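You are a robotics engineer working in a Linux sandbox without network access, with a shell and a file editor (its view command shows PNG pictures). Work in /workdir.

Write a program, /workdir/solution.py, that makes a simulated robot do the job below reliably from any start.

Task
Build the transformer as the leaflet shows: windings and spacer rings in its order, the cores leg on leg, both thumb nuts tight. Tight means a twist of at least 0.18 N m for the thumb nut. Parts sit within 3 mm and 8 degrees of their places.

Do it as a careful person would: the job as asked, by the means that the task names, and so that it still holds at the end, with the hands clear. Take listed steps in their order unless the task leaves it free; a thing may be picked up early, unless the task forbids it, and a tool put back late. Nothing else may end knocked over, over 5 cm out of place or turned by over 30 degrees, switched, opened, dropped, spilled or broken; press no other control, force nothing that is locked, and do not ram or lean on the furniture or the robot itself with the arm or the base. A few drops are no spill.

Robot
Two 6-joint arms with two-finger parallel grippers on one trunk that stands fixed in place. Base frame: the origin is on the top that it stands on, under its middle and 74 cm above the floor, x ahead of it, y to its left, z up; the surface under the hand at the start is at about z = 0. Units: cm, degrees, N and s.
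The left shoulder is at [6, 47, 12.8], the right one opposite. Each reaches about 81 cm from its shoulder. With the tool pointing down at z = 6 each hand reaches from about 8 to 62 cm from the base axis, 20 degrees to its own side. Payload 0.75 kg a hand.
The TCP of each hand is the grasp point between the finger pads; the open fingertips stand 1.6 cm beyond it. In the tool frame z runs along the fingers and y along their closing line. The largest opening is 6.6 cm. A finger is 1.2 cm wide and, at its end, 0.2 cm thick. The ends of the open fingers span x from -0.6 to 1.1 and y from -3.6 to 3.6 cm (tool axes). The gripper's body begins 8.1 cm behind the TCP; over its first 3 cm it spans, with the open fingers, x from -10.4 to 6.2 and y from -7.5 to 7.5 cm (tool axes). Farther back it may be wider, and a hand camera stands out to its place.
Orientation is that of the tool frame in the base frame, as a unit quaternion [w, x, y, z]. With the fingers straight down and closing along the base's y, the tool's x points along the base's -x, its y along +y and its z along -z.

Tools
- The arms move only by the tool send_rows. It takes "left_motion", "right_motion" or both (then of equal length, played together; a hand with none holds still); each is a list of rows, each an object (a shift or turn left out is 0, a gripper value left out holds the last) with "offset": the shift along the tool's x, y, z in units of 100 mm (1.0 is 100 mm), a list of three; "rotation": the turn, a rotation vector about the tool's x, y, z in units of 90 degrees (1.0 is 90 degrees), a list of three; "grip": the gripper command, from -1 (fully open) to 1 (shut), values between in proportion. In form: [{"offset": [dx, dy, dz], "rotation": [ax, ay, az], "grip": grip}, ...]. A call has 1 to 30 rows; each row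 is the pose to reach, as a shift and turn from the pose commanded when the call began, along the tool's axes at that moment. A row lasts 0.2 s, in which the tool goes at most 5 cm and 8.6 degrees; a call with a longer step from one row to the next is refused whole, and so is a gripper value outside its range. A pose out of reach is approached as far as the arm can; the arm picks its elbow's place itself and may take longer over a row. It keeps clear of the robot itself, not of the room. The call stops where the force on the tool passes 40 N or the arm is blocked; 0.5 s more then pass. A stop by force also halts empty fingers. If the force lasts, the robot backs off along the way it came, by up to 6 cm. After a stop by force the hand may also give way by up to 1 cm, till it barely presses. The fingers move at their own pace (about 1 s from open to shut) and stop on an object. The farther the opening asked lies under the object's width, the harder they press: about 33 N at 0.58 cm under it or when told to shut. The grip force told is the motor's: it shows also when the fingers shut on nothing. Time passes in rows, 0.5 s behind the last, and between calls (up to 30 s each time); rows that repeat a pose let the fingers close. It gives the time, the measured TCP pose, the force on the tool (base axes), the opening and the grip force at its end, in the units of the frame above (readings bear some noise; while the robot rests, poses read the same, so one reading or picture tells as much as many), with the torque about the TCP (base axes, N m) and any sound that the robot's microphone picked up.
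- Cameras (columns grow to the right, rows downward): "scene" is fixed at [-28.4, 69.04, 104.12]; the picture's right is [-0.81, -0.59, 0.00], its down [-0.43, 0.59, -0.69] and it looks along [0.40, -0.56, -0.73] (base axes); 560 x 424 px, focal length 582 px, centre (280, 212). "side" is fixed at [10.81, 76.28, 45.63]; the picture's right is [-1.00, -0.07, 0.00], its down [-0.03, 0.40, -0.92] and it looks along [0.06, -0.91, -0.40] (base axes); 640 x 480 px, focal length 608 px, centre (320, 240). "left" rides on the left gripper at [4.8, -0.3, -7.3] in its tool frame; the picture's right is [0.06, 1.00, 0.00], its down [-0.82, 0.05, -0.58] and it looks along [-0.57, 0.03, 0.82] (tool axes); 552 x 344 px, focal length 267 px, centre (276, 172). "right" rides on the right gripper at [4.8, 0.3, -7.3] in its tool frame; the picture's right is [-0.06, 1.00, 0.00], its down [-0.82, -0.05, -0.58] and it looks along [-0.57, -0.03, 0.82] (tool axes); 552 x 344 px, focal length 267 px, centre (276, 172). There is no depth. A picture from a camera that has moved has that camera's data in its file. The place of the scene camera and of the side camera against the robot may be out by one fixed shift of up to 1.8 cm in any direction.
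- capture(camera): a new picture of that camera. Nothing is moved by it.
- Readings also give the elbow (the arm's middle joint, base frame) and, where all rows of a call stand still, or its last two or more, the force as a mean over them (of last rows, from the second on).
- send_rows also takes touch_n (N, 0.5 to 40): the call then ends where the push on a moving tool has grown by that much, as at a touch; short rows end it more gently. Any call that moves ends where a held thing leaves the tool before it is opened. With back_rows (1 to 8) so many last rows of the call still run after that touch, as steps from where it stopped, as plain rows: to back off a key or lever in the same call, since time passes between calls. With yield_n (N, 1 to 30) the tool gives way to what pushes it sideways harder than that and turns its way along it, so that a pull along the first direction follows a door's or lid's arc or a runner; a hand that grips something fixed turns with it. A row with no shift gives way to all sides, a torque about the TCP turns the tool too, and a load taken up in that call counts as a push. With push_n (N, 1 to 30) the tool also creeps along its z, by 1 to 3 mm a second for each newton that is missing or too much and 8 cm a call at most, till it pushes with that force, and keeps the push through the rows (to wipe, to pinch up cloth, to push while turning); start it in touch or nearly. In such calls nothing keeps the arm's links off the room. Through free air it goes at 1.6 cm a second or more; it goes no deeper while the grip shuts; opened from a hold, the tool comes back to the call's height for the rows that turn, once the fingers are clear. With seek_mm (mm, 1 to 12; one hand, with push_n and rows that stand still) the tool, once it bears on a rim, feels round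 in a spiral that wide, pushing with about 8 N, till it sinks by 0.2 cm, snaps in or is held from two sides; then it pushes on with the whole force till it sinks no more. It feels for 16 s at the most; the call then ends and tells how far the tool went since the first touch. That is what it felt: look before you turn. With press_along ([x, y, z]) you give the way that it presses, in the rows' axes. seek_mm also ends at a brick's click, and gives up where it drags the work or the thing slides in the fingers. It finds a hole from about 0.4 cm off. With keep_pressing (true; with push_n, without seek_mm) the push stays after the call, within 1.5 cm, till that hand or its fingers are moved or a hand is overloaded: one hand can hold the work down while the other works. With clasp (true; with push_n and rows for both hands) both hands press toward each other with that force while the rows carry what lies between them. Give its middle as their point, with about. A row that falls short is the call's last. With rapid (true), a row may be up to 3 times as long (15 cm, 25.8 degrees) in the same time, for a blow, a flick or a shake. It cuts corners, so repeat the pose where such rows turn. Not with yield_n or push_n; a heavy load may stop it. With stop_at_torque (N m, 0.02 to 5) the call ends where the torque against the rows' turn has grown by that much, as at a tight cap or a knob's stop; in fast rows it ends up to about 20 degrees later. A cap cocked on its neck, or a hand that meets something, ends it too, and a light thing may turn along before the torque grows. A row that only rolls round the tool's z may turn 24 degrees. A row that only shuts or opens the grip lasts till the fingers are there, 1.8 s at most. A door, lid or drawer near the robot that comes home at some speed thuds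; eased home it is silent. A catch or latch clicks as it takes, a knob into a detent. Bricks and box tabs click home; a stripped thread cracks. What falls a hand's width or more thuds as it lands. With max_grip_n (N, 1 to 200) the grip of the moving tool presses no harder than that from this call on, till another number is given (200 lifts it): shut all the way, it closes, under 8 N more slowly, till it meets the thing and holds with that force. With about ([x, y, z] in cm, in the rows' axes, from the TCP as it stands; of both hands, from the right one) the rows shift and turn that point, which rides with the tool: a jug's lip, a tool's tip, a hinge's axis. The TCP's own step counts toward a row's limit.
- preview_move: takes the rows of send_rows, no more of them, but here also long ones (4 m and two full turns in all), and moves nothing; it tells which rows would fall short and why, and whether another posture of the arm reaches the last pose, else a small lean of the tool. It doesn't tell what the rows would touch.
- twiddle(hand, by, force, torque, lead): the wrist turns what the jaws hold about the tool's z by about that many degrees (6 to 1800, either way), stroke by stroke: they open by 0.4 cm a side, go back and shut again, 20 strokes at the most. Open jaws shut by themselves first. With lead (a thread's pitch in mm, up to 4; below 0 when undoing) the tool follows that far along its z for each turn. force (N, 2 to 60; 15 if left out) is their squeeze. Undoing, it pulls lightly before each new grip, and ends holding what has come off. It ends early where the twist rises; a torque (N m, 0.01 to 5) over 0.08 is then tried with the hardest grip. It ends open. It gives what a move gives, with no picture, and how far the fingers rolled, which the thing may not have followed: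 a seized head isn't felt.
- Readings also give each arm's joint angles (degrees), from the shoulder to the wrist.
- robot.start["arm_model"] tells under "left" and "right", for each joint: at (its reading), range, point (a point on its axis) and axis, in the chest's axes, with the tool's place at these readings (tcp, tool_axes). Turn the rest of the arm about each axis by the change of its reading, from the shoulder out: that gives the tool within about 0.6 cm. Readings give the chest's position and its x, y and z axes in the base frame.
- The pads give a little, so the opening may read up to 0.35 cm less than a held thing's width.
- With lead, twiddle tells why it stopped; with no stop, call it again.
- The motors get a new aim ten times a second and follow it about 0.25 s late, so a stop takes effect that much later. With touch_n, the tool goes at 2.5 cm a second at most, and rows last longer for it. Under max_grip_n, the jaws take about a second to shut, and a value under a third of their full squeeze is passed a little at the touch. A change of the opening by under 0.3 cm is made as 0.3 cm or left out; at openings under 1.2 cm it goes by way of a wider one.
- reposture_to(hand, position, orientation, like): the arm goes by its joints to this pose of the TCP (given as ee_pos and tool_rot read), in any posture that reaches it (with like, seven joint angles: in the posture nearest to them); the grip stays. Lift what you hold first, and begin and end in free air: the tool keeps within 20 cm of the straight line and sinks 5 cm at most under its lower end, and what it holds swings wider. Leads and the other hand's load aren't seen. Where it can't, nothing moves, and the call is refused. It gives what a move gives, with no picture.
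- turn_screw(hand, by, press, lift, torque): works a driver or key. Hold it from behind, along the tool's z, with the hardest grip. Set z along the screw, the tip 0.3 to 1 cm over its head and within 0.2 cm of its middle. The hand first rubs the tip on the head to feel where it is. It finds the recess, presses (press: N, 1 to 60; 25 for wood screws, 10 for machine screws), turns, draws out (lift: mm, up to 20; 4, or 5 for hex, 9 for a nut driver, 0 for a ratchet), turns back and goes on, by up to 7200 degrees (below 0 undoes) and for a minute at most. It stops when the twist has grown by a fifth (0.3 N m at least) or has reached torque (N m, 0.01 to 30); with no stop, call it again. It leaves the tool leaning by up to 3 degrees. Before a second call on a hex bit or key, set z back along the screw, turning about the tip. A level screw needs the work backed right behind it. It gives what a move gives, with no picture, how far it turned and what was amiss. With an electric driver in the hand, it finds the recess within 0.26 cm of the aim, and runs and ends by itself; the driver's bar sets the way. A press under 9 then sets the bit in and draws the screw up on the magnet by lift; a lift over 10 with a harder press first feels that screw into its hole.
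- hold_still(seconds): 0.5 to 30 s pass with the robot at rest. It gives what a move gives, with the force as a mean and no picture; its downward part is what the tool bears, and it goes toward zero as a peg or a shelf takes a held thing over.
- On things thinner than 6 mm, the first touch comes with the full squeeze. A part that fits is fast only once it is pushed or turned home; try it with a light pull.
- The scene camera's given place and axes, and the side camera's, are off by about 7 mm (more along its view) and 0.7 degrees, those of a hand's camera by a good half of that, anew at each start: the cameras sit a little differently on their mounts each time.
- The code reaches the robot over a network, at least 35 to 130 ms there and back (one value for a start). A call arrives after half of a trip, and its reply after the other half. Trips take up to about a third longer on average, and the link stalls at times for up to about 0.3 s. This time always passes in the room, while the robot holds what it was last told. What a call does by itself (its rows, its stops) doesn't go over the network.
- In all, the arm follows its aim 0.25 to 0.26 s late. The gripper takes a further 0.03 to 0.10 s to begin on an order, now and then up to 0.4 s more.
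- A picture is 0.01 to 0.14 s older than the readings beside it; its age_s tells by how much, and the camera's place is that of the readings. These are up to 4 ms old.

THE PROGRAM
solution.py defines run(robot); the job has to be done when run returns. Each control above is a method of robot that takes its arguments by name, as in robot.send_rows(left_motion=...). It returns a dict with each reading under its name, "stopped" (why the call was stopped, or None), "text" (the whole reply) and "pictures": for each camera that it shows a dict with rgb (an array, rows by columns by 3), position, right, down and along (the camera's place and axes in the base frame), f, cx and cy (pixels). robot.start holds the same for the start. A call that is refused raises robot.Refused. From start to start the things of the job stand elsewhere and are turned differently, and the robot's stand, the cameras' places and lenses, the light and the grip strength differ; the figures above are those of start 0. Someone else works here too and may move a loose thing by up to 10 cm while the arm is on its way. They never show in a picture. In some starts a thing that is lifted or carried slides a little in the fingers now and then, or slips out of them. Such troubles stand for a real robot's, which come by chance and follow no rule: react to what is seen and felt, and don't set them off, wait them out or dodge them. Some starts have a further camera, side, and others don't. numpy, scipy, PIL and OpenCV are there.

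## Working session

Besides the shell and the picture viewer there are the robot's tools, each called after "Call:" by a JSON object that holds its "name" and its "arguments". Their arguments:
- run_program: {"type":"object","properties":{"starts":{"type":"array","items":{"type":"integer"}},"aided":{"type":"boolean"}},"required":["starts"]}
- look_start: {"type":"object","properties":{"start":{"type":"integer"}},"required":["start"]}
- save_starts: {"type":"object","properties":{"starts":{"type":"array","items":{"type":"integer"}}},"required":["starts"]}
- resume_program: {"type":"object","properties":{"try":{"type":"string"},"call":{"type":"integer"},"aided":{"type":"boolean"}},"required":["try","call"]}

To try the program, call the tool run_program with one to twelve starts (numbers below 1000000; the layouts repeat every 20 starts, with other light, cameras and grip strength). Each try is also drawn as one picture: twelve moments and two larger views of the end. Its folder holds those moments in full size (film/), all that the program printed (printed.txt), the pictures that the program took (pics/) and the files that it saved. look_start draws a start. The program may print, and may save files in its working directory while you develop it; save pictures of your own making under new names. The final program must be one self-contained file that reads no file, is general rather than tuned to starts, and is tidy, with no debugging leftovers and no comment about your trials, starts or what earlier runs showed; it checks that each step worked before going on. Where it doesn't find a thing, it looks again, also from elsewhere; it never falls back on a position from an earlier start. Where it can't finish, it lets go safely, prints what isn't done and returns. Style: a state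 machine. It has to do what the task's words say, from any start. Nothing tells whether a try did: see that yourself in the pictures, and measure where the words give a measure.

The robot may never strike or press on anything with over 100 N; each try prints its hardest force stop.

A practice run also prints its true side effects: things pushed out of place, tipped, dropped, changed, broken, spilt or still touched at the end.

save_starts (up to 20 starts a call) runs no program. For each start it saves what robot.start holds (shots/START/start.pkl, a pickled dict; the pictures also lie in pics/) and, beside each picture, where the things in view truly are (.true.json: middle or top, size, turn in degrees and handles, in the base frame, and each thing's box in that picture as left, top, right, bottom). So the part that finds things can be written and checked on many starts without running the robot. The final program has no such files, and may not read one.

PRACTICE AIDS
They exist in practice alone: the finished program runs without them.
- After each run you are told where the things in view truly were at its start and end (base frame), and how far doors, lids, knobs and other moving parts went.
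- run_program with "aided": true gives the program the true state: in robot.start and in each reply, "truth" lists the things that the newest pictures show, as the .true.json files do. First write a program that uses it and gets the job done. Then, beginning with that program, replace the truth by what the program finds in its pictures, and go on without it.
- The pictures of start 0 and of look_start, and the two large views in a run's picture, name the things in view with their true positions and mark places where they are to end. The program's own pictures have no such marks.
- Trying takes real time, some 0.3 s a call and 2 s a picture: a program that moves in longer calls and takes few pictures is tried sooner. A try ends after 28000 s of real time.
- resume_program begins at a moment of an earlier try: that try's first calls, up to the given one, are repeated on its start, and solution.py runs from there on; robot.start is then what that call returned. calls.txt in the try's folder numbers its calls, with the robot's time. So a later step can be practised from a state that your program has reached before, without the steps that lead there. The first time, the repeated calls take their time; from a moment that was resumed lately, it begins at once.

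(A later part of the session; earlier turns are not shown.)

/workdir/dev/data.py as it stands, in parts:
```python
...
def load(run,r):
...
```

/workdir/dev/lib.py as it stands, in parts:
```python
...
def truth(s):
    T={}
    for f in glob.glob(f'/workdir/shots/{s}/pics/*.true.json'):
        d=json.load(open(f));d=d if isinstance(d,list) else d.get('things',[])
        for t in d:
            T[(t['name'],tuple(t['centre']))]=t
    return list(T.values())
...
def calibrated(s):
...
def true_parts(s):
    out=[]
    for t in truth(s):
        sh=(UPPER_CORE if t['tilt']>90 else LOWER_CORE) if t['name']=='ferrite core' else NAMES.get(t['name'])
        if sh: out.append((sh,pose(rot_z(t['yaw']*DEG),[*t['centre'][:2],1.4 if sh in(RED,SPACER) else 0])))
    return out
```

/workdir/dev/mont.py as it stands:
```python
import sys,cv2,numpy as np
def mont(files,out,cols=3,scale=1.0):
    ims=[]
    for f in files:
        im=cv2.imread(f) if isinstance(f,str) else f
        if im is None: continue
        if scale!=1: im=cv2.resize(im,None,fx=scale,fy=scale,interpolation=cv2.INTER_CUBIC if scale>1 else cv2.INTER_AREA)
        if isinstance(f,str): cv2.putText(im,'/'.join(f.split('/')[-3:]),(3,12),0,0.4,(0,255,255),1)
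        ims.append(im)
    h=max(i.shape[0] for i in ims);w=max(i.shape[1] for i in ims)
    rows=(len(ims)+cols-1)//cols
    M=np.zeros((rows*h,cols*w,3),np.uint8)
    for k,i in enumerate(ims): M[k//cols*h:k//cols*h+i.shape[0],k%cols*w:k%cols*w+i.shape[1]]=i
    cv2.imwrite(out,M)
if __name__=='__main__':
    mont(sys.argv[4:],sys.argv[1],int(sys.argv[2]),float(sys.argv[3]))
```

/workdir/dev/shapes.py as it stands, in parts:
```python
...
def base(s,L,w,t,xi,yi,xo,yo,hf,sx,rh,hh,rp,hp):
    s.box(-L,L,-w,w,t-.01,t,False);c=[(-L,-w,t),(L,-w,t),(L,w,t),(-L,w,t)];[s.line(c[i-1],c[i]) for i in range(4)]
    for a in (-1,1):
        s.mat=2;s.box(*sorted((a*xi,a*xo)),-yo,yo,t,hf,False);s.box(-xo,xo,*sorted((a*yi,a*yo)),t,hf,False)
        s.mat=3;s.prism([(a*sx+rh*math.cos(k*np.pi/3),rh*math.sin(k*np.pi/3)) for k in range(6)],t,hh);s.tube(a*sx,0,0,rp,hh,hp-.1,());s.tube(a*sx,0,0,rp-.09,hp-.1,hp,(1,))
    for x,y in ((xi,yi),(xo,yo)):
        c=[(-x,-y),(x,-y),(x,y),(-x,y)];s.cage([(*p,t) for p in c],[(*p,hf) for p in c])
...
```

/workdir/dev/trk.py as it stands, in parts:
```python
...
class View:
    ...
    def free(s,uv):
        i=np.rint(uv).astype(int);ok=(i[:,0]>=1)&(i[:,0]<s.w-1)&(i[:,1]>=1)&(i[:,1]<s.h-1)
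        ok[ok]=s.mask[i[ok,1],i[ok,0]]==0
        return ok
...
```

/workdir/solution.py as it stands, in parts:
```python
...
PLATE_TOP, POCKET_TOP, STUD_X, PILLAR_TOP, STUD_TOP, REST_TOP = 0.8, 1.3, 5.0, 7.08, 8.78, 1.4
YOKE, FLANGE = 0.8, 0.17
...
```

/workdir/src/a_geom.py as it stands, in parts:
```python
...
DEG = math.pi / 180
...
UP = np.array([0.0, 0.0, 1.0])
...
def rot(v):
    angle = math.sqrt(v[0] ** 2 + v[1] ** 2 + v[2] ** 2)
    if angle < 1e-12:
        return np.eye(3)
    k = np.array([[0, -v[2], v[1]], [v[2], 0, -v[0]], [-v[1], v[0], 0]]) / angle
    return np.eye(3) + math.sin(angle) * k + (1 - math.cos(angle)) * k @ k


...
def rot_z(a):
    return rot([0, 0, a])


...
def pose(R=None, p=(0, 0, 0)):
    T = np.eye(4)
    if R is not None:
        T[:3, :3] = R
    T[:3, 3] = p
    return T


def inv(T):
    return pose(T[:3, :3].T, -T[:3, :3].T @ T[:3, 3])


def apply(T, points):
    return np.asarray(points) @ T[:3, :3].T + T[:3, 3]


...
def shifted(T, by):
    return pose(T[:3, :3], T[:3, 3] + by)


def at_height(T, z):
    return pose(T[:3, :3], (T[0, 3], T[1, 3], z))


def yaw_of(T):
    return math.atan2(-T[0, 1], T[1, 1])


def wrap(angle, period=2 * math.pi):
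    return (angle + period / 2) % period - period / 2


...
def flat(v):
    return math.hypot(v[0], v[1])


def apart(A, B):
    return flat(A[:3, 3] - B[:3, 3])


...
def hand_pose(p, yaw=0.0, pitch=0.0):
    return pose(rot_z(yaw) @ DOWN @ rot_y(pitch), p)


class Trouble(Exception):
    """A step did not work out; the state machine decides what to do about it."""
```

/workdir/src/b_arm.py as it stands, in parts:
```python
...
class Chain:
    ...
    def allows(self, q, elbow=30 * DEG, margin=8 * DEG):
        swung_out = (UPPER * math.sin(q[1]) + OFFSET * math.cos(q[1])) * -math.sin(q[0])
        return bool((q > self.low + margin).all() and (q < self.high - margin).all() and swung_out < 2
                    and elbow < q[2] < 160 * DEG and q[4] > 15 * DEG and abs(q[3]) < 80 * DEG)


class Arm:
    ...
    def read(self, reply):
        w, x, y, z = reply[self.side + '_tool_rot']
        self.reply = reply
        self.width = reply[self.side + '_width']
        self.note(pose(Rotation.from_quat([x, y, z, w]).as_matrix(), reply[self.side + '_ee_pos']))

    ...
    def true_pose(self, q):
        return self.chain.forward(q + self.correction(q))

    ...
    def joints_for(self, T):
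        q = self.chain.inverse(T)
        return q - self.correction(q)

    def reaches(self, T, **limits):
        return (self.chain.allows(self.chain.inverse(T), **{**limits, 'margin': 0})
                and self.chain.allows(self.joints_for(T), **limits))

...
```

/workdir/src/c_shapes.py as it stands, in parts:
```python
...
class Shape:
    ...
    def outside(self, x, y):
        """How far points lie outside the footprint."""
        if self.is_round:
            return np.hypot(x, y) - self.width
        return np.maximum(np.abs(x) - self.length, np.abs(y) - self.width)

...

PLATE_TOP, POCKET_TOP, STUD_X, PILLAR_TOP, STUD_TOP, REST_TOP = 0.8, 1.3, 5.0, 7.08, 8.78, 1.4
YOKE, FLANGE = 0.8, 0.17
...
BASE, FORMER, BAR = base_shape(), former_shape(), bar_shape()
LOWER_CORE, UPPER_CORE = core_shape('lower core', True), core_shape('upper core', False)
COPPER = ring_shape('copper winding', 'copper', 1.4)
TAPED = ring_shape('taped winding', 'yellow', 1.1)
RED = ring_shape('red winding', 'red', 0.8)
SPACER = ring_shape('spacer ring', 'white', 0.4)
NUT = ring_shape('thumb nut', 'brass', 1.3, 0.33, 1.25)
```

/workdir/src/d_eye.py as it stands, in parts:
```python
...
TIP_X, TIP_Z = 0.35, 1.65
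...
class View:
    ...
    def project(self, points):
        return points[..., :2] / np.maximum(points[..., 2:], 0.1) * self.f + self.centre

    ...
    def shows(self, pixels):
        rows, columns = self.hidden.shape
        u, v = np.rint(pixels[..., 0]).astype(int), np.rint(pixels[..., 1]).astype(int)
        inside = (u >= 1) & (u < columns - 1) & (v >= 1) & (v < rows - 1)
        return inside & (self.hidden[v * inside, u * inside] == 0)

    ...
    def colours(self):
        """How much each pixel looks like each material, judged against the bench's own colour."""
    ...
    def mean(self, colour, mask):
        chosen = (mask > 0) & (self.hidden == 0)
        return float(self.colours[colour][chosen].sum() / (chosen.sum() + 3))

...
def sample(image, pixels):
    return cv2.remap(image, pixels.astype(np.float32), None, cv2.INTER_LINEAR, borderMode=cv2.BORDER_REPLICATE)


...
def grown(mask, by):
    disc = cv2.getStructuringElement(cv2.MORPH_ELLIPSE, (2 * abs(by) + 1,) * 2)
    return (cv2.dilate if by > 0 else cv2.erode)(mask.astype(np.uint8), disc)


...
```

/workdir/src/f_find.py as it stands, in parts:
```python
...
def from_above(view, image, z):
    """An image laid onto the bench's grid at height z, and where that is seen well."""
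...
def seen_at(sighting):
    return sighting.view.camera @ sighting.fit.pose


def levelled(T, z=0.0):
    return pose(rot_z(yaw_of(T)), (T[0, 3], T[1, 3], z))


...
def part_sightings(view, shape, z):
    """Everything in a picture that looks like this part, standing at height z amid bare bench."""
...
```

View /tmp/a.png

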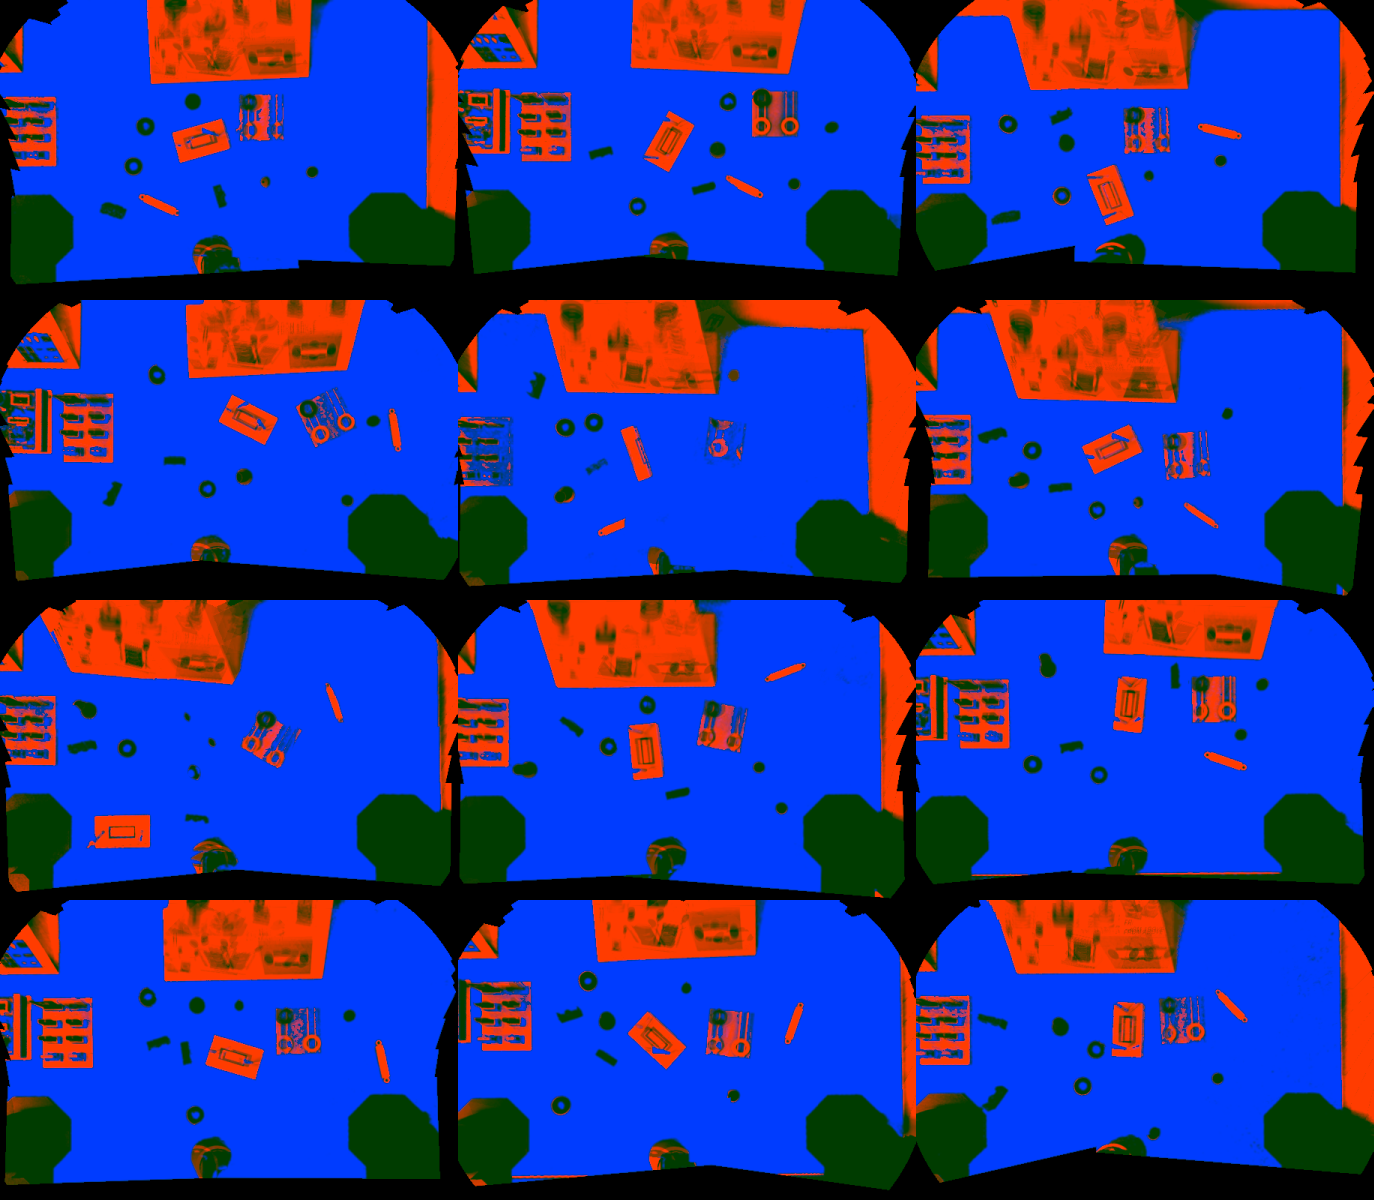

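```bash
cd /workdir
python3 - <<'E'
p='src/c_shapes.py';s=open(p).read()
s=s.replace('''PLATE_TOP, POCKET_TOP, STUD_X''','''class Assembly:
    """Shapes that stand together, fitted to a picture as one body."""

    step = 0.25

    def __init__(self, members):
        self.members = members

    def edges(self, eye):
        found = [(at, *shape.edges(apply(inv(at), eye))) for shape, at in self.members]
        return (np.vstack([apply(at, points) for at, points, _ in found]),
                np.vstack([tangents @ at[:3, :3].T for at, _, tangents in found]))

    def cast(self, T, rays):
        depth, met = np.full(len(rays), np.inf), np.zeros(len(rays), int)
        for k, (shape, at) in enumerate(self.members):
            reach, material = shape.cast(T @ at, rays)
            nearer = reach < depth
            depth[nearer], met[nearer] = reach[nearer], material[nearer] + 4 * k
        return depth, met


PLATE_TOP, POCKET_TOP, STUD_X''',1)
s+='''LEAFLET_ORDER = (LOWER_CORE, FORMER, COPPER, SPACER, TAPED, SPACER, RED, UPPER_CORE, BAR, NUT, NUT)
'''
open(p,'w').write(s)
E
cat > src/g_bench.py <<'E'


# ---------------------------------------------------------------- what stands where

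class Thing:
    """A loose part. On the ribbed rest, the x of its place runs along the ribs."""

    def __init__(self, sighting):
        self.shape, self.place = sighting.shape, None
        self.update(sighting)

    def update(self, sighting):
        seen = seen_at(sighting)
        self.on_rest = seen[2, 3] > REST_TOP / 2 and self.shape in (RED, SPACER)
        self.place = levelled(seen, REST_TOP if self.on_rest else 0.0)
        if self.on_rest:
            self.place[:3, :3] = rot_z(rib_direction(sighting.view, seen[:3, 3]))


def rib_direction(view, middle):
    x, y = np.mgrid[-4.5:4.5:0.1, -4.5:4.5:0.1]
    pixels = view.project(apply(inv(view.camera), np.dstack([x, y, 0 * x]) + middle))
    along_x, along_y = np.gradient(cv2.GaussianBlur(np.log(sample(view.image, pixels).mean(2) + 10), (0, 0), 1))
    used = (grown(view.shows(pixels), -3) > 0) & (np.abs(np.hypot(x, y) - 3.6) < 0.9)
    slope = (along_x + 1j * along_y)[used]
    return np.angle(np.sum(slope ** 2 / (np.abs(slope) + 0.02))) / 2 + math.pi / 2


def candidates(views, shape):
    """Sightings of a part, gathered by place."""
    z = REST_TOP if shape in (RED, SPACER) else 0.0
    groups = []
    for sighting in sorted([s for view in views for s in part_sightings(view, shape, z)], key=lambda s: -s.score):
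        near = [group for group in groups if apart(seen_at(group[0]), seen_at(sighting)) < 2.5]
        if near:
            near[0].append(sighting)
        else:
            groups.append([sighting])
    return groups


def merit(group):
    return 0.8 * group[0].score + 0.2 * (group[1].score if len(group) > 1 else 0.4)


def take_stock(views, wanted, taken, bench):
    """Gives each wanted part the place that suits it best, away from the places already taken."""
    groups = [group for shape in set(wanted) for group in candidates(views, shape)
              if merit(group) > 0.4 and bench.may_hold(seen_at(group[0]))
              and all(apart(seen_at(group[0]), place) > 2.5 for place in taken)]
    cores = [[group for group in groups if group[0].shape is shape] for shape in (LOWER_CORE, UPPER_CORE)]
    pairs = [pair for pair in itertools.product(*cores) if apart(seen_at(pair[0][0]), seen_at(pair[1][0])) > 2.5]
    best_pair = list(max(pairs, key=lambda pair: merit(pair[0]) + merit(pair[1]), default=()))
    chosen, wanted = [], list(wanted)
    for group in best_pair + sorted(groups, key=merit, reverse=True):
        if group[0].shape in wanted and all(apart(seen_at(group[0]), seen_at(other[0])) > 2.5 for other in chosen):
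            wanted.remove(group[0].shape)
            chosen.append(group)
    return chosen


def cells(points):
    index = np.rint((points[..., :2] - GRID[0, 0]) / CELL).astype(int)
    index = np.clip(index, 0, np.array(GRID.shape[:2]) - 1)
    return index[..., 0], index[..., 1]


def distances(place):
    return np.hypot(GRID[..., 0] - place[0], GRID[..., 1] - place[1])


def footprint(shape, place):
    """How far each cell of the grid lies outside a shape."""
    local = (GRID - place[:2, 3]) @ place[:2, :2]
    return shape.outside(local[..., 0], local[..., 1])


class Bench:
    """A height map of everything that the hands have to keep clear of."""

    LEAFLET_SLOPE, CLUTTER, WALL = 2.9, 6.0, 60.0

    def __init__(self, views):
        bare = np.zeros(GRID.shape[:2], bool)
        for view in views:
            top, seen = from_above(view, view.colours['bench'], 0)
            bare |= seen & (cv2.blur(top, (3, 3)) > 0.5)
        _, labels, sizes, _ = cv2.connectedComponentsWithStats(grown(grown(bare, -2), 2))
        self.floor = labels == 1 + sizes[1:, cv2.CC_STAT_AREA].argmax()
        self.heights = self.tight = self.loose = None

    @property
    def leaflets(self):
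        """The leaflets lean back from where the bare bench ends."""
        foot = np.where(self.floor, GRID[..., 0], -99).max(0) - 0.5
        return self.LEAFLET_SLOPE * np.maximum(GRID[..., 0] - foot, 0)

    def may_hold(self, place):
        return self.leaflets[cells(place[:3, 3])] == 0 and cv2.blur(self.floor * 1.0, (70, 70))[cells(place[:3, 3])] > 0.15

    def account_for(self, base, things):
        """What the base and the parts cover is bench too, once they are gone."""
        self.floor |= footprint(BASE, base) < 1.5
        for thing in things:
            self.floor |= footprint(thing.shape, thing.place) < 1.5
        self.rest = np.any([distances(t.place[:2, 3]) < 13 for t in things if t.on_rest] + [self.rest], axis=0)

    rest = np.zeros(GRID.shape[:2], bool)

    def raise_map(self, base, things, shoulders):
        heights = np.where(self.floor, 0.0, np.where(self.rest, 0.5, self.CLUTTER))
        heights = np.where(self.leaflets > 0, self.leaflets, heights)
        heights[~self.floor & ((GRID[..., 0] > 58) | (np.abs(GRID[..., 1]) > 54) & (GRID[..., 0] > 18))] = self.WALL
        across = np.abs((GRID - base[:2, 3]) @ base[:2, 1])
        solids = [(distances((0, 0)) < 3.2, self.WALL), (footprint(BASE, base) < 0, POCKET_TOP),
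                  ((footprint(BASE, base) < -1) & (across < 2.1), STUD_TOP + 1.2)]
        solids += [(distances(shoulder) < 8, 18.0) for shoulder in shoulders]
        solids += [(footprint(t.shape, t.place) < 0, t.place[2, 3] + t.shape.height) for t in things]
        for where, height in solids:
            heights = np.maximum(heights, where * height)
        self.heights = heights.astype(np.float32)
        self.tight, self.loose = [cv2.dilate(self.heights, cv2.getStructuringElement(cv2.MORPH_ELLIPSE, (n, n)))
                                  for n in (5, 15)]

    def risk(self, points):
        """0 where points keep well clear, up to 1 where they come close, and infinite where they touch."""
        at, z = cells(points), np.maximum(points[:, 2], 0.55)
        if (z < self.tight[at]).any():
            return math.inf
        return float((z < self.loose[at]).any()) / 2 + float(((z < self.loose[at] + 1.5) & (self.loose[at] > 3)).any()) / 2
E
cat > /tmp/s.py <<'E'
exec(open('/workdir/dev/lib.py').read())
for s in map(int,sys.argv[1:]):
    arms,V,B=calibrated(s);t0=time.time();TP=true_parts(s)
    be=Bench(V);G=take_stock(V,LEAFLET_ORDER,[B],be);TH=[Thing(g[0]) for g in G]
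    line='%d base %.0f,%.0f/%.0f n=%d'%(s,B[0,3],B[1,3],yaw_of(B)/DEG,len(G))
    for g,t in zip(G,TH):
        e=min([apart(T,t.place) for sh,T in TP if sh is t.shape],default=0)
        if e>1: line+=' BAD %s %.1f'%(t.shape.name,e)
        if t.on_rest: line+=' rib %.0f'%(wrap(yaw_of(t.place),math.pi)/DEG)
    line+=' true %s'%[t['yaw'] for t in truth(s) if 'rest' in t['name']]
    print(line,'min %.2f'%min(map(merit,G)),'%.0fs'%(time.time()-t0),flush=True)
    pickle.dump((be.floor,[(LEAFLET_ORDER.index(t.shape),t.place,t.on_rest) for t in TH]),open(f'/workdir/dev/st{s}.pkl','wb'))
E
export OMP_NUM_THREADS=1 OPENBLAS_NUM_THREADS=1; (python3 /tmp/s.py 0 1 2 3 4 5 6 7 8 9 > /tmp/o1 &  python3 /tmp/s.py 10 11 12 13 14 15 16 17 18 19 > /tmp/o2; wait; cat /tmp/o1 /tmp/o2)
```

```text
0 base 30,2/106 n=11 rib 2 rib 1 rib 1 true [] min 0.71 17s
1 base 30,-0/151 n=11 BAD lower core 1.1 BAD upper core 1.1 rib -1 rib 1 BAD red winding 1.1 rib -1 BAD thumb nut 1.0 BAD thumb nut 1.0 BAD copper winding 1.3 true [-90.0] min 0.82 17s
2 base 23,-3/96 n=11 rib 28 rib 29 rib 27 true [] min 0.65 17s
3 base 33,-13/19 n=11 BAD lower core 1.1 BAD spacer ring 1.1 rib -4 BAD spacer ring 1.1 rib -3 BAD thumb nut 1.4 BAD red winding 1.1 rib -4 true [-93.0] min 0.81 18s
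4 base 16,4/21 n=11 rib 1 rib 2 rib -0 true [] min 0.65 17s
5 base 36,-10/63 n=11 rib 27 rib 26 rib 26 true [] min 0.88 18s
6 base 28,6/19 n=11 BAD spacer ring 3.2 rib -6 BAD thumb nut 3.4 rib -8 rib -8 true [] min 0.67 19s
7 base 23,-1/63 n=11 rib -2 rib -2 rib -4 true [-93.0] min 0.75 18s
8 base 32,-6/49 n=11 rib 15 rib 9 rib 13 BAD coil former 1.4 BAD clamp bar 1.1 BAD taped winding 1.2 true [-77.0] min 0.78 17s
9 base 28,3/115 n=11 rib 6 rib 6 rib 4 BAD clamp bar 1.1 true [-85.0] min 0.60 16s
10 base 30,-6/45 n=11 rib 2 rib 4 rib 2 true [] min 0.68 18s
11 base 6,23/91 n=11 rib -29 rib -25 rib -29 true [] min 0.75 20s
12 base 27,6/6 n=11 rib -9 rib -10 BAD copper winding 1.2 BAD coil former 1.1 BAD red winding 1.1 rib -11 true [-101.0] min 0.44 20s
13 base 40,-1/174 n=11 rib -2 rib 1 rib -1 true [] min 0.64 20s
14 base 30,0/123 n=11 rib 2 rib 7 rib 3 true [] min 0.74 18s
15 base 26,-7/73 n=11 rib 1 rib 2 rib -0 true [-89.0] min 0.65 21s
16 base 32,-6/7 n=11 rib 17 rib 20 rib 18 true [] min 0.49 17s
17 base 30,3/47 n=11 rib -5 rib -5 rib -8 true [-96.0] min 0.48 17s
18 base 33,-1/178 n=11 rib 3 rib 1 rib 0 true [] min 0.71 17s
19 base 23,0/26 n=11 rib 5 rib 6 rib 8 true [-85.0] min 0.56 20s
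```

```bash
cd /workdir && cat > src/h_plan.py <<'E'


# ---------------------------------------------------------------- planning grasps and ways

CARRY = 10.8
LOOK_BACK = 6.0
Hold = collections.namedtuple('Hold', 'width tip entry')
HOLDS = {LOWER_CORE: Hold(2.16, 1.5, POCKET_TOP), FORMER: Hold(2.72, 2.6, 3.76),
         COPPER: Hold(4.2, 0.35, 6.0), TAPED: Hold(4.2, 0.3, 6.0), RED: Hold(4.2, 0.1, 6.0),
         SPACER: Hold(4.2, -0.15, 6.0), UPPER_CORE: Hold(2.19, 2.42, 5.88),
         BAR: Hold(1.96, 0.28, STUD_TOP), NUT: Hold(2.5, 0.4, STUD_TOP)}
Plan = collections.namedtuple('Plan', 'cost arm pitch turn landing')


def seats():
    """Where the foot of each part of the leaflet belongs, in the base's frame."""
    heights = [PLATE_TOP, PLATE_TOP + YOKE, PLATE_TOP + YOKE + FLANGE]
    for shape in LEAFLET_ORDER[2:6]:
        heights.append(heights[-1] + shape.height)
    heights += [PLATE_TOP + LOWER_CORE.height, PILLAR_TOP]
    return ([pose(p=(0, 0, z)) for z in heights]
            + [pose(p=(x, 0, PILLAR_TOP + BAR.height)) for x in (-STUD_X, STUD_X)])


def opening_for(shape):
    return min(6.6, HOLDS[shape].width + 2.2)


def grasp(shape, pitch, on_rest=False):
    """The tool in the frame of a part; the fingers close along the part's y."""
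    tip = HOLDS[shape].tip
    tip = tip if on_rest else max(tip, 0.08 + 0.45 * abs(math.sin(pitch)))
    T = hand_pose((0, 0, 0), 0, pitch)
    pad = (0.1 if shape is NUT else TIP_X, 0, TIP_Z - 0.3)
    return shifted(T, UP * (tip + 0.3 * math.cos(pitch)) - T[:3, :3] @ pad)


@functools.lru_cache(None)
def hand_points(opening):
    """Points on the gripper's skin, in the tool's frame."""
    points = []
    for back in (0, 0.7, 1.5, 2.5, 3.7, 5, 6.5, 8, 9.7):
        xs = np.linspace(-0.15 - 0.36 * back, 0.85 + 0.22 * back, 2 + int(back / 2))
        ys = [side * (opening / 2 + out) for side in (-1, 1) for out in (0, 0.2 + 0.42 * back)]
        points += itertools.product(xs, ys, [TIP_Z - back])
    points += itertools.product(np.linspace(-10.4, 6.2, 11), np.linspace(-7.5, 7.5, 10), [-8.1, -11.1])
    points += itertools.product((3.5, 5, 6.5), (-2, 0, 2), [-6.8])
    points += itertools.product((-6, 0, 6), (-5, 0, 5), [-16, -22])
    return np.array(points)


def body_points(shape):
    return np.array(list(itertools.product(np.linspace(-1, 1, 7) * shape.length, (-shape.width, 0, shape.width), [0])))


def turns_of(shape, on_rest=False):
    """The turns of a part's frame that leave it looking the same, and the ribs clear of the fingers."""
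    if on_rest:
        return np.array([0, -12, 12, -24, 24, 180, 168, 192, 156, 204]) * DEG
    return np.arange(0, 360, 15 if shape.is_round else 180) * DEG


def strain(arm, poses):
    """0 where the arm takes all these poses with ease, up to 1 near its limits, and infinite beyond."""
    if not all(arm.reaches(T, elbow=18 * DEG) for T in poses):
        return math.inf
    return float(not all(arm.reaches(T, elbow=35 * DEG, margin=18 * DEG) for T in poses))


def backed(T, by):
    return T @ pose(p=(0, 0, -by))


def pick_cost(bench, arm, thing, pitch, turn):
    T = thing.place @ pose(rot_z(turn)) @ grasp(thing.shape, pitch, thing.on_rest)
    cost = strain(arm, [T, backed(T, LOOK_BACK)])
    if cost < math.inf:
        cost += 2 * bench.risk(apply(T, hand_points(opening_for(thing.shape))))
        cost += bench.risk(apply(backed(T, LOOK_BACK), hand_points(6.6)))
        cost += abs(wrap(turn, math.pi)) * thing.on_rest + 0.05 * abs(arm.joints_for(T)[5])
    return cost


def landing_cost(bench, arm, shape, pitch, landing, entry):
    """Cost of lowering a part from the height entry to the pose landing."""
    hold = grasp(shape, pitch)
    cost = strain(arm, [landing @ hold, at_height(landing, entry + 1) @ hold])
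    if cost < math.inf:
        points = apply(landing @ hold, hand_points(6.6))
        cost += 2 * bench.risk(points[points[:, 2] > STUD_TOP + 1.2]) + 0.05 * abs(arm.joints_for(landing @ hold)[5])
    return cost


def landings(shape, seat):
    """The ways in which a part can be turned over its seat, and what each costs."""
    if shape is NUT:
        return [(0.0, seat @ pose(rot_z(turn))) for turn in turns_of(shape)]
    skews = (0, -20, 20, -35, 35) if shape.is_round else (0,)
    return [(abs(skew) / 25, seat @ pose(rot_z((half + skew) * DEG))) for skew in skews for half in (0, 180)]


def direct_plans(bench, arms, thing, seat):
    """Ways to take a thing to its seat in one hand, cheapest first."""
    plans = []
    for arm, pitch in itertools.product(arms, (0,) if thing.shape is NUT else (0, -10, 10, -20, 20, -30, 30)):
        land_cost, landing = min([(cost + landing_cost(bench, arm, thing.shape, pitch * DEG, T, HOLDS[thing.shape].entry), T)
                                  for cost, T in landings(thing.shape, seat)], key=lambda item: item[0])
        if land_cost < math.inf:
            cost, turn = min((pick_cost(bench, arm, thing, pitch * DEG, turn), turn)
                             for turn in turns_of(thing.shape, thing.on_rest))
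            plans.append(Plan(cost + land_cost + (pitch / 17) ** 2, arm, pitch * DEG, turn, landing))
    return sorted([plan for plan in plans if plan.cost < math.inf], key=lambda plan: plan.cost)
E
cat > /tmp/p.py <<'E'
exec(open('/workdir/dev/lib.py').read())
def world(s):
    arms,V,B=calibrated(s);floor,L=pickle.load(open(f'/workdir/dev/st{s}.pkl','rb'))
    be=Bench.__new__(Bench);be.floor=floor;TH=[]
    for k,pl,r in sorted(L,key=lambda l:l[0]):
        t=Thing.__new__(Thing);t.shape,t.place,t.on_rest=LEAFLET_ORDER[k],pl,r;TH.append(t)
    be.account_for(B,TH);return arms,B,be,TH
if __name__=='__main__':
  for s in map(int,sys.argv[1:]):
    arms,B,be,TH=world(s);t0=time.time();line='%2d'%s
    for sh,seat in zip(LEAFLET_ORDER,seats()):
        best=None
        for t in [t for t in TH if t.shape is sh]:
            be.raise_map(B,[o for o in TH if o is not t],[a.chain.shoulder for a in arms])
            P=direct_plans(be,arms,t,B@seat)
            c=P[0].cost if P else 99
            if best is None or c<best[0]: best=(c,t,P)
        c,t,P=best;TH.remove(t)
        line+=' |%s '%sh.name[:3]+('%s%d:%.1f'%(P[0].arm.side[0],P[0].pitch/DEG,c) if P else 'XX(%d,%d)'%tuple(t.place[:2,3]))
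    line+=' pins '+' '.join('%s%.0f'%(a.side[0],flat((B@x)[:3,3]-a.chain.shoulder)) for x in seats()[-2:] for a in arms)
    print(line,'%.0fs'%(time.time()-t0),flush=True)
E
export OMP_NUM_THREADS=1 OPENBLAS_NUM_THREADS=1; (python3 /tmp/p.py 0 1 2 3 4 5 6 7 8 9 > /tmp/o1 &  python3 /tmp/p.py 10 11 12 13 14 15 16 17 18 19 > /tmp/o2; wait; cat /tmp/o1 /tmp/o2)
```

```text
 0 |low r0:1.1 |coi l0:1.1 |cop l0:1.0 |spa r0:1.1 |tap l0:1.0 |spa r10:3.9 |red r0:2.1 |upp l10:1.4 |cla l0:1.0 |thu r0:1.0 |thu XX(19,-14) pins l56 r51 l46 r59 2s
 1 |low r0:1.2 |coi r0:1.1 |cop r0:1.2 |spa r0:1.1 |tap l0:1.0 |spa r0:1.1 |red r0:1.2 |upp l0:1.0 |cla r0:1.1 |thu r0:1.0 |thu XX(18,-33) pins l57 r52 l49 r53 2s
 2 |low l29:5.4 |coi l0:1.0 |cop l10:2.5 |spa r0:1.0 |tap l0:1.0 |spa r0:1.0 |red r0:1.0 |upp l0:1.0 |cla l0:4.0 |thu r0:2.0 |thu XX(13,-37) pins l58 r43 l48 r52 2s
 3 |low XX(45,17) |coi r0:1.0 |cop r0:1.0 |spa r0:1.1 |tap r0:1.1 |spa r0:1.1 |red r0:1.1 |upp XX(11,3) |cla r0:2.0 |thu r0:1.0 |thu XX(19,-38) pins l66 r39 l67 r48 2s
 4 |low l0:2.2 |coi l0:1.1 |cop l0:1.1 |spa r0:1.1 |tap l0:1.1 |spa r0:1.3 |red r0:1.2 |upp l20:2.5 |cla r0:1.1 |thu r0:1.1 |thu l0:1.0 pins l45 r49 l44 r55 2s
 5 |low l-29:7.3 |coi r0:1.0 |cop r0:1.0 |spa r0:1.0 |tap l20:4.0 |spa r0:1.0 |red r-10:1.4 |upp r-10:1.4 |cla r0:1.0 |thu r0:1.0 |thu XX(14,-36) pins l67 r42 l62 r52 2s
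 6 |low XX(44,34) |coi l10:1.4 |cop l0:1.1 |spa r10:1.9 |tap l0:1.2 |spa r-10:1.5 |red r-10:1.5 |upp l0:1.1 |cla l0:1.1 |thu l0:1.0 |thu XX(47,-17) pins l46 r54 l47 r61 2s
 7 |low l0:1.1 |coi l0:1.1 |cop l10:2.5 |spa r0:1.0 |tap l0:1.1 |spa r0:1.0 |red r0:1.1 |upp l0:1.1 |cla r0:1.1 |thu r0:1.0 |thu XX(51,-20) pins l55 r44 l48 r54 2s
 8 |low l-10:2.5 |coi r-10:1.4 |cop r0:1.1 |spa r0:1.0 |tap l29:4.3 |spa r0:1.0 |red r0:1.0 |upp l-20:3.5 |cla r0:1.1 |thu r0:1.0 |thu r0:2.0 pins l62 r43 l58 r53 2s
 9 |low l-10:1.4 |coi l10:1.3 |cop l0:1.0 |spa r0:1.1 |tap l0:1.0 |spa r0:1.1 |red r0:1.1 |upp l0:1.0 |cla r0:1.1 |thu l0:1.0 |thu XX(37,-26) pins l54 r52 l44 r58 2s
10 |low l-10:1.5 |coi r0:1.0 |cop r0:1.0 |spa r0:1.0 |tap l-10:1.4 |spa r0:1.1 |red r0:1.1 |upp l10:3.5 |cla r0:1.0 |thu r0:1.0 |thu r0:1.0 pins l60 r42 l56 r52 2s
11 |low XX(9,4) |coi l10:1.4 |cop l10:1.3 |spa l20:3.7 |tap l10:1.4 |spa l29:5.4 |red l29:5.2 |upp l10:1.4 |cla XX(40,-33) |thu l0:1.0 |thu XX(36,6) pins l29 r65 l19 r75 1s
12 |low l10:1.4 |coi l10:1.4 |cop l0:3.2 |spa r0:1.1 |tap l10:1.5 |spa r0:1.1 |red r0:1.2 |upp l0:1.1 |cla r-10:1.5 |thu r0:1.0 |thu XX(12,-30) pins l45 r55 l49 r59 2s
13 |low r0:1.2 |coi l-10:1.4 |cop l-10:1.4 |spa r0:1.1 |tap r0:1.1 |spa r0:1.1 |red r0:1.2 |upp l10:1.5 |cla r-10:1.4 |thu XX(45,-36) |thu r0:1.0 pins l62 r60 l56 r55 2s
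14 |low l-10:1.4 |coi l10:1.4 |cop l0:1.0 |spa r0:1.1 |tap l0:1.0 |spa r0:1.1 |red r0:1.2 |upp l0:1.0 |cla r0:1.1 |thu r0:1.0 |thu r0:1.0 pins l57 r51 l48 r56 2s
15 |low l-10:3.5 |coi l0:1.2 |cop r0:1.0 |spa r0:1.0 |tap l0:1.3 |spa r10:1.4 |red r0:1.0 |upp l-10:1.4 |cla r0:1.0 |thu r0:1.0 |thu r0:1.0 pins l61 r40 l53 r50 2s
16 |low r0:1.1 |coi r0:1.1 |cop l-10:2.2 |spa r0:1.1 |tap l-10:2.2 |spa r0:1.1 |red r0:1.2 |upp r-10:1.4 |cla r0:1.1 |thu r0:1.0 |thu r0:4.1 pins l58 r45 l61 r52 2s
17 |low l0:1.1 |coi l0:1.1 |cop l0:1.2 |spa r0:1.1 |tap l10:1.4 |spa r0:1.1 |red r0:1.1 |upp l0:1.1 |cla r0:1.0 |thu r0:1.0 |thu XX(44,-5) pins l52 r51 l49 r60 2s
18 |low l20:2.5 |coi l0:1.0 |cop l0:1.0 |spa r0:1.1 |tap l10:1.5 |spa r-10:1.5 |red r-10:1.7 |upp l0:1.1 |cla r0:1.1 |thu r0:2.0 |thu XX(5,-7) pins l58 r56 l52 r52 2s
19 |low r-10:1.4 |coi l0:1.1 |cop l0:1.1 |spa r0:1.1 |tap r0:3.1 |spa r0:1.1 |red r10:1.5 |upp l0:1.1 |cla r10:1.5 |thu r0:1.0 |thu r0:1.0 pins l50 r47 l49 r54 2s
```

```bash
cd /workdir && python3 - <<'E'
p='src/h_plan.py';s=open(p).read()
s=s.replace("""        points = apply(landing @ hold, hand_points(6.6))
        cost += 2 * bench.risk(points[points[:, 2] > STUD_TOP + 1.2]) + 0.05 * abs(arm.joints_for(landing @ hold)[5])
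""","""        points = apply(landing @ hold, hand_points(6.6))
        cost += 2 * bench.risk(points[~bench.over_base[cells(points)]]) + 0.05 * abs(arm.joints_for(landing @ hold)[5])
""")
s+='''

def leaned(arm, T):
    """T, leaning as little as will bring it within reach."""
    outward = T[:3, 3] - arm.chain.shoulder
    axis = np.cross(outward, UP) / flat(outward)
    for angle in (0, 4, 8, 13, 20, 28, -8, -16):
        U = pose(rot(axis * angle * DEG) @ T[:3, :3], T[:3, 3])
        if arm.reaches(U, elbow=22 * DEG):
            return U
    return T


def way(bench, arm, goal, points):
    """Poses that lead up, across and down to goal, with these points of the tool clear of everything."""
    start, side = arm.tool, arm.chain.sign
    hubs = [[], *([hand_pose((x, side * y, 22), yaw)] for x, y in ((24, 20), (28, 30), (22, 8))
                  for yaw in (yaw_of(start), yaw_of(goal)))]
    for allowed, extra, hub in itertools.product((0.1, 1.1), (0, 5), hubs):
        ends = [leaned(arm, shifted(T, UP * rise)) if rise > 0.2 else T
                for T in (start, goal) for rise in [CARRY + extra - apply(T, points)[:, 2].min()]]
        corners = [ends[0], *hub, ends[1]]
        path = [q for a, b in zip(corners, corners[1:]) for q in arm.line(a, b, 2.0)]
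        if all(arm.chain.allows(q, elbow=16 * DEG, margin=3 * DEG) and bench.risk(apply(arm.true_pose(q), points)) < allowed
               for q in path):
            return corners + [goal]
    raise Trouble('no clear way for the %s hand' % arm.side)


def facing(camera, target, yaw=0.0):
    """The tool pose that puts the camera at one place, with the other in the part of its picture that is free."""
    direction = np.subtract(target, camera) / np.linalg.norm(np.subtract(target, camera))
    axis = np.cross(-UP, direction)
    tilt = rot(axis / (np.linalg.norm(axis) + 1e-9) * math.acos(-direction[2]))
    R = tilt @ hand_pose((0, 0, 0), yaw, 13 * DEG)[:3, :3]
    return pose(R, camera - R @ (4.8, 0, -7.3))


def parking(arm):
    return hand_pose((34, 40 * arm.chain.sign, 26))


def relay_plan(bench, arms, thing, seat):
    """A way to put a thing down on bare bench from where one hand can take it to its seat."""
    shape = thing.shape
    room = cv2.distanceTransform((bench.heights == 0).astype(np.uint8), cv2.DIST_L2, 5) * CELL
    spots = GRID[::15, ::15][room[::15, ::15] > shape.length + 2.8]
    spots = sorted(spots, key=lambda p: flat(p - (22, 0)) + 0.3 * flat(p - seat[:2, 3]))[:40]
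    picks = [Plan(cost + (pitch / 17) ** 2, arm, pitch * DEG, turn, None)
             for arm, pitch in itertools.product(arms, (0, -10, 10, -20, 20, -30, 30, -42, 42))
             for cost, turn in [min((pick_cost(bench, arm, thing, pitch * DEG, turn), turn)
                                    for turn in turns_of(shape, thing.on_rest))] if cost < math.inf]
    best = Plan(math.inf, None, 0, 0, None)
    for rank, spot in enumerate(spots):
        for yaw in np.arange(0, 180, 180 if shape.is_round else 45) * DEG:
            moved = copy.copy(thing)
            moved.place, moved.on_rest = pose(rot_z(yaw), (*spot, 0)), False
            toll = 2 + 0.05 * rank
            puts = [plan._replace(cost=plan.cost + toll + pick_cost(bench, plan.arm, moved, plan.pitch, turn),
                                  landing=moved.place @ pose(rot_z(turn)))
                    for plan in sorted(picks, key=lambda plan: plan.cost)[:3] if plan.cost + toll < best.cost
                    for turn in turns_of(shape)[::3 if shape.is_round else 1]]
            put = min(puts, key=lambda plan: plan.cost, default=best)
            onward = direct_plans(bench, arms, moved, seat) if put.cost < best.cost else []
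            if onward and put.cost + onward[0].cost < best.cost:
                best = put._replace(cost=put.cost + onward[0].cost)
    return best
'''
open(p,'w').write(s)
p='src/g_bench.py';s=open(p).read()
s=s.replace("""        solids = [(distances""","""        self.over_base = footprint(BASE, base) < 0.8
        solids = [(distances""")
s=s.replace("""        self.heights = self.tight = self.loose = None
""","""        self.rest = self.over_base = np.zeros_like(bare)
        self.heights = self.tight = self.loose = None
""").replace("""    rest = np.zeros(GRID.shape[:2], bool)

""","")
open(p,'w').write(s)
p='/tmp/p.py';s=open(p).read()
s=s.replace("be.floor=floor;","be.floor=floor;be.rest=floor&False;")
s=s.replace("""            c=P[0].cost if P else 99
""","""            c=P[0].cost if P else 99
            if c>3:
                R=relay_plan(be,arms,t,B@seat)
                if R.cost<c: P=[R];c=R.cost
""").replace("P[0].pitch/DEG,c) if P","round(P[0].pitch/DEG),c)+('@%d,%d'%tuple(P[0].landing[:2,3]) if P[0].landing[2,3]==0 else '') if P").replace("    line+=' pins '","    #")
open(p,'w').write(s)
E
export OMP_NUM_THREADS=1 OPENBLAS_NUM_THREADS=1; (python3 /tmp/p.py 0 1 2 3 4 5 6 7 8 9 > /tmp/o1 &  python3 /tmp/p.py 10 11 12 13 14 15 16 17 18 19 > /tmp/o2; wait; cat /tmp/o1 /tmp/o2 | sed -E 's/\|[a-z]{3} [lr]-?1?0:[0-1]\.[0-9] /./g')
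```

```text
 0 .....|spa r10:2.9 ....|thu r0:2.2@17,0 3s
 1 ..........|thu r10:2.6@14,0 4s
 2 |low l30:4.4 .......|cla l0:3.0 .|thu r30:8.5@14,-5 3s
 3 |low l0:2.1@23,6 ......|upp l30:5.3@20,0 ..|thu r20:3.4@20,0 2s
 4 .......|upp l20:1.5 ...2s
 5 |low l10:2.5@26,0 ...|tap l20:3.0 .....|thu r20:3.4@20,0 2s
 6 |low XX(44,34) .........|thu r30:5.4@23,-5 3s
 7 ..........|thu r20:4.5@32,-5 4s
 8 ....|tap l30:4.1 ..|upp l-20:2.5 ...3s
 9 ..........|thu r0:2.3@17,-2 3s
10 .......|upp l-10:2.6 ...2s
11 |low XX(9,4) ..|spa r0:2.1@20,0 .|spa l20:2.5 |red r0:2.1@20,0 .|cla r0:2.4@17,0 .|thu XX(36,6) 3s
12 ..|cop l0:2.2 .......|thu r20:3.6@23,-5 3s
13 .........|thu XX(45,-36) .4s
14 ...........2s
15 |low l-10:2.5 ..........2s
16 ..........|thu r10:2.5@23,3 3s
17 ..........|thu r0:2.5@17,6 3s
18 |low l20:1.5 .........|thu r10:2.6@17,0 5s
19 ....|tap r0:2.1 ......2s
```

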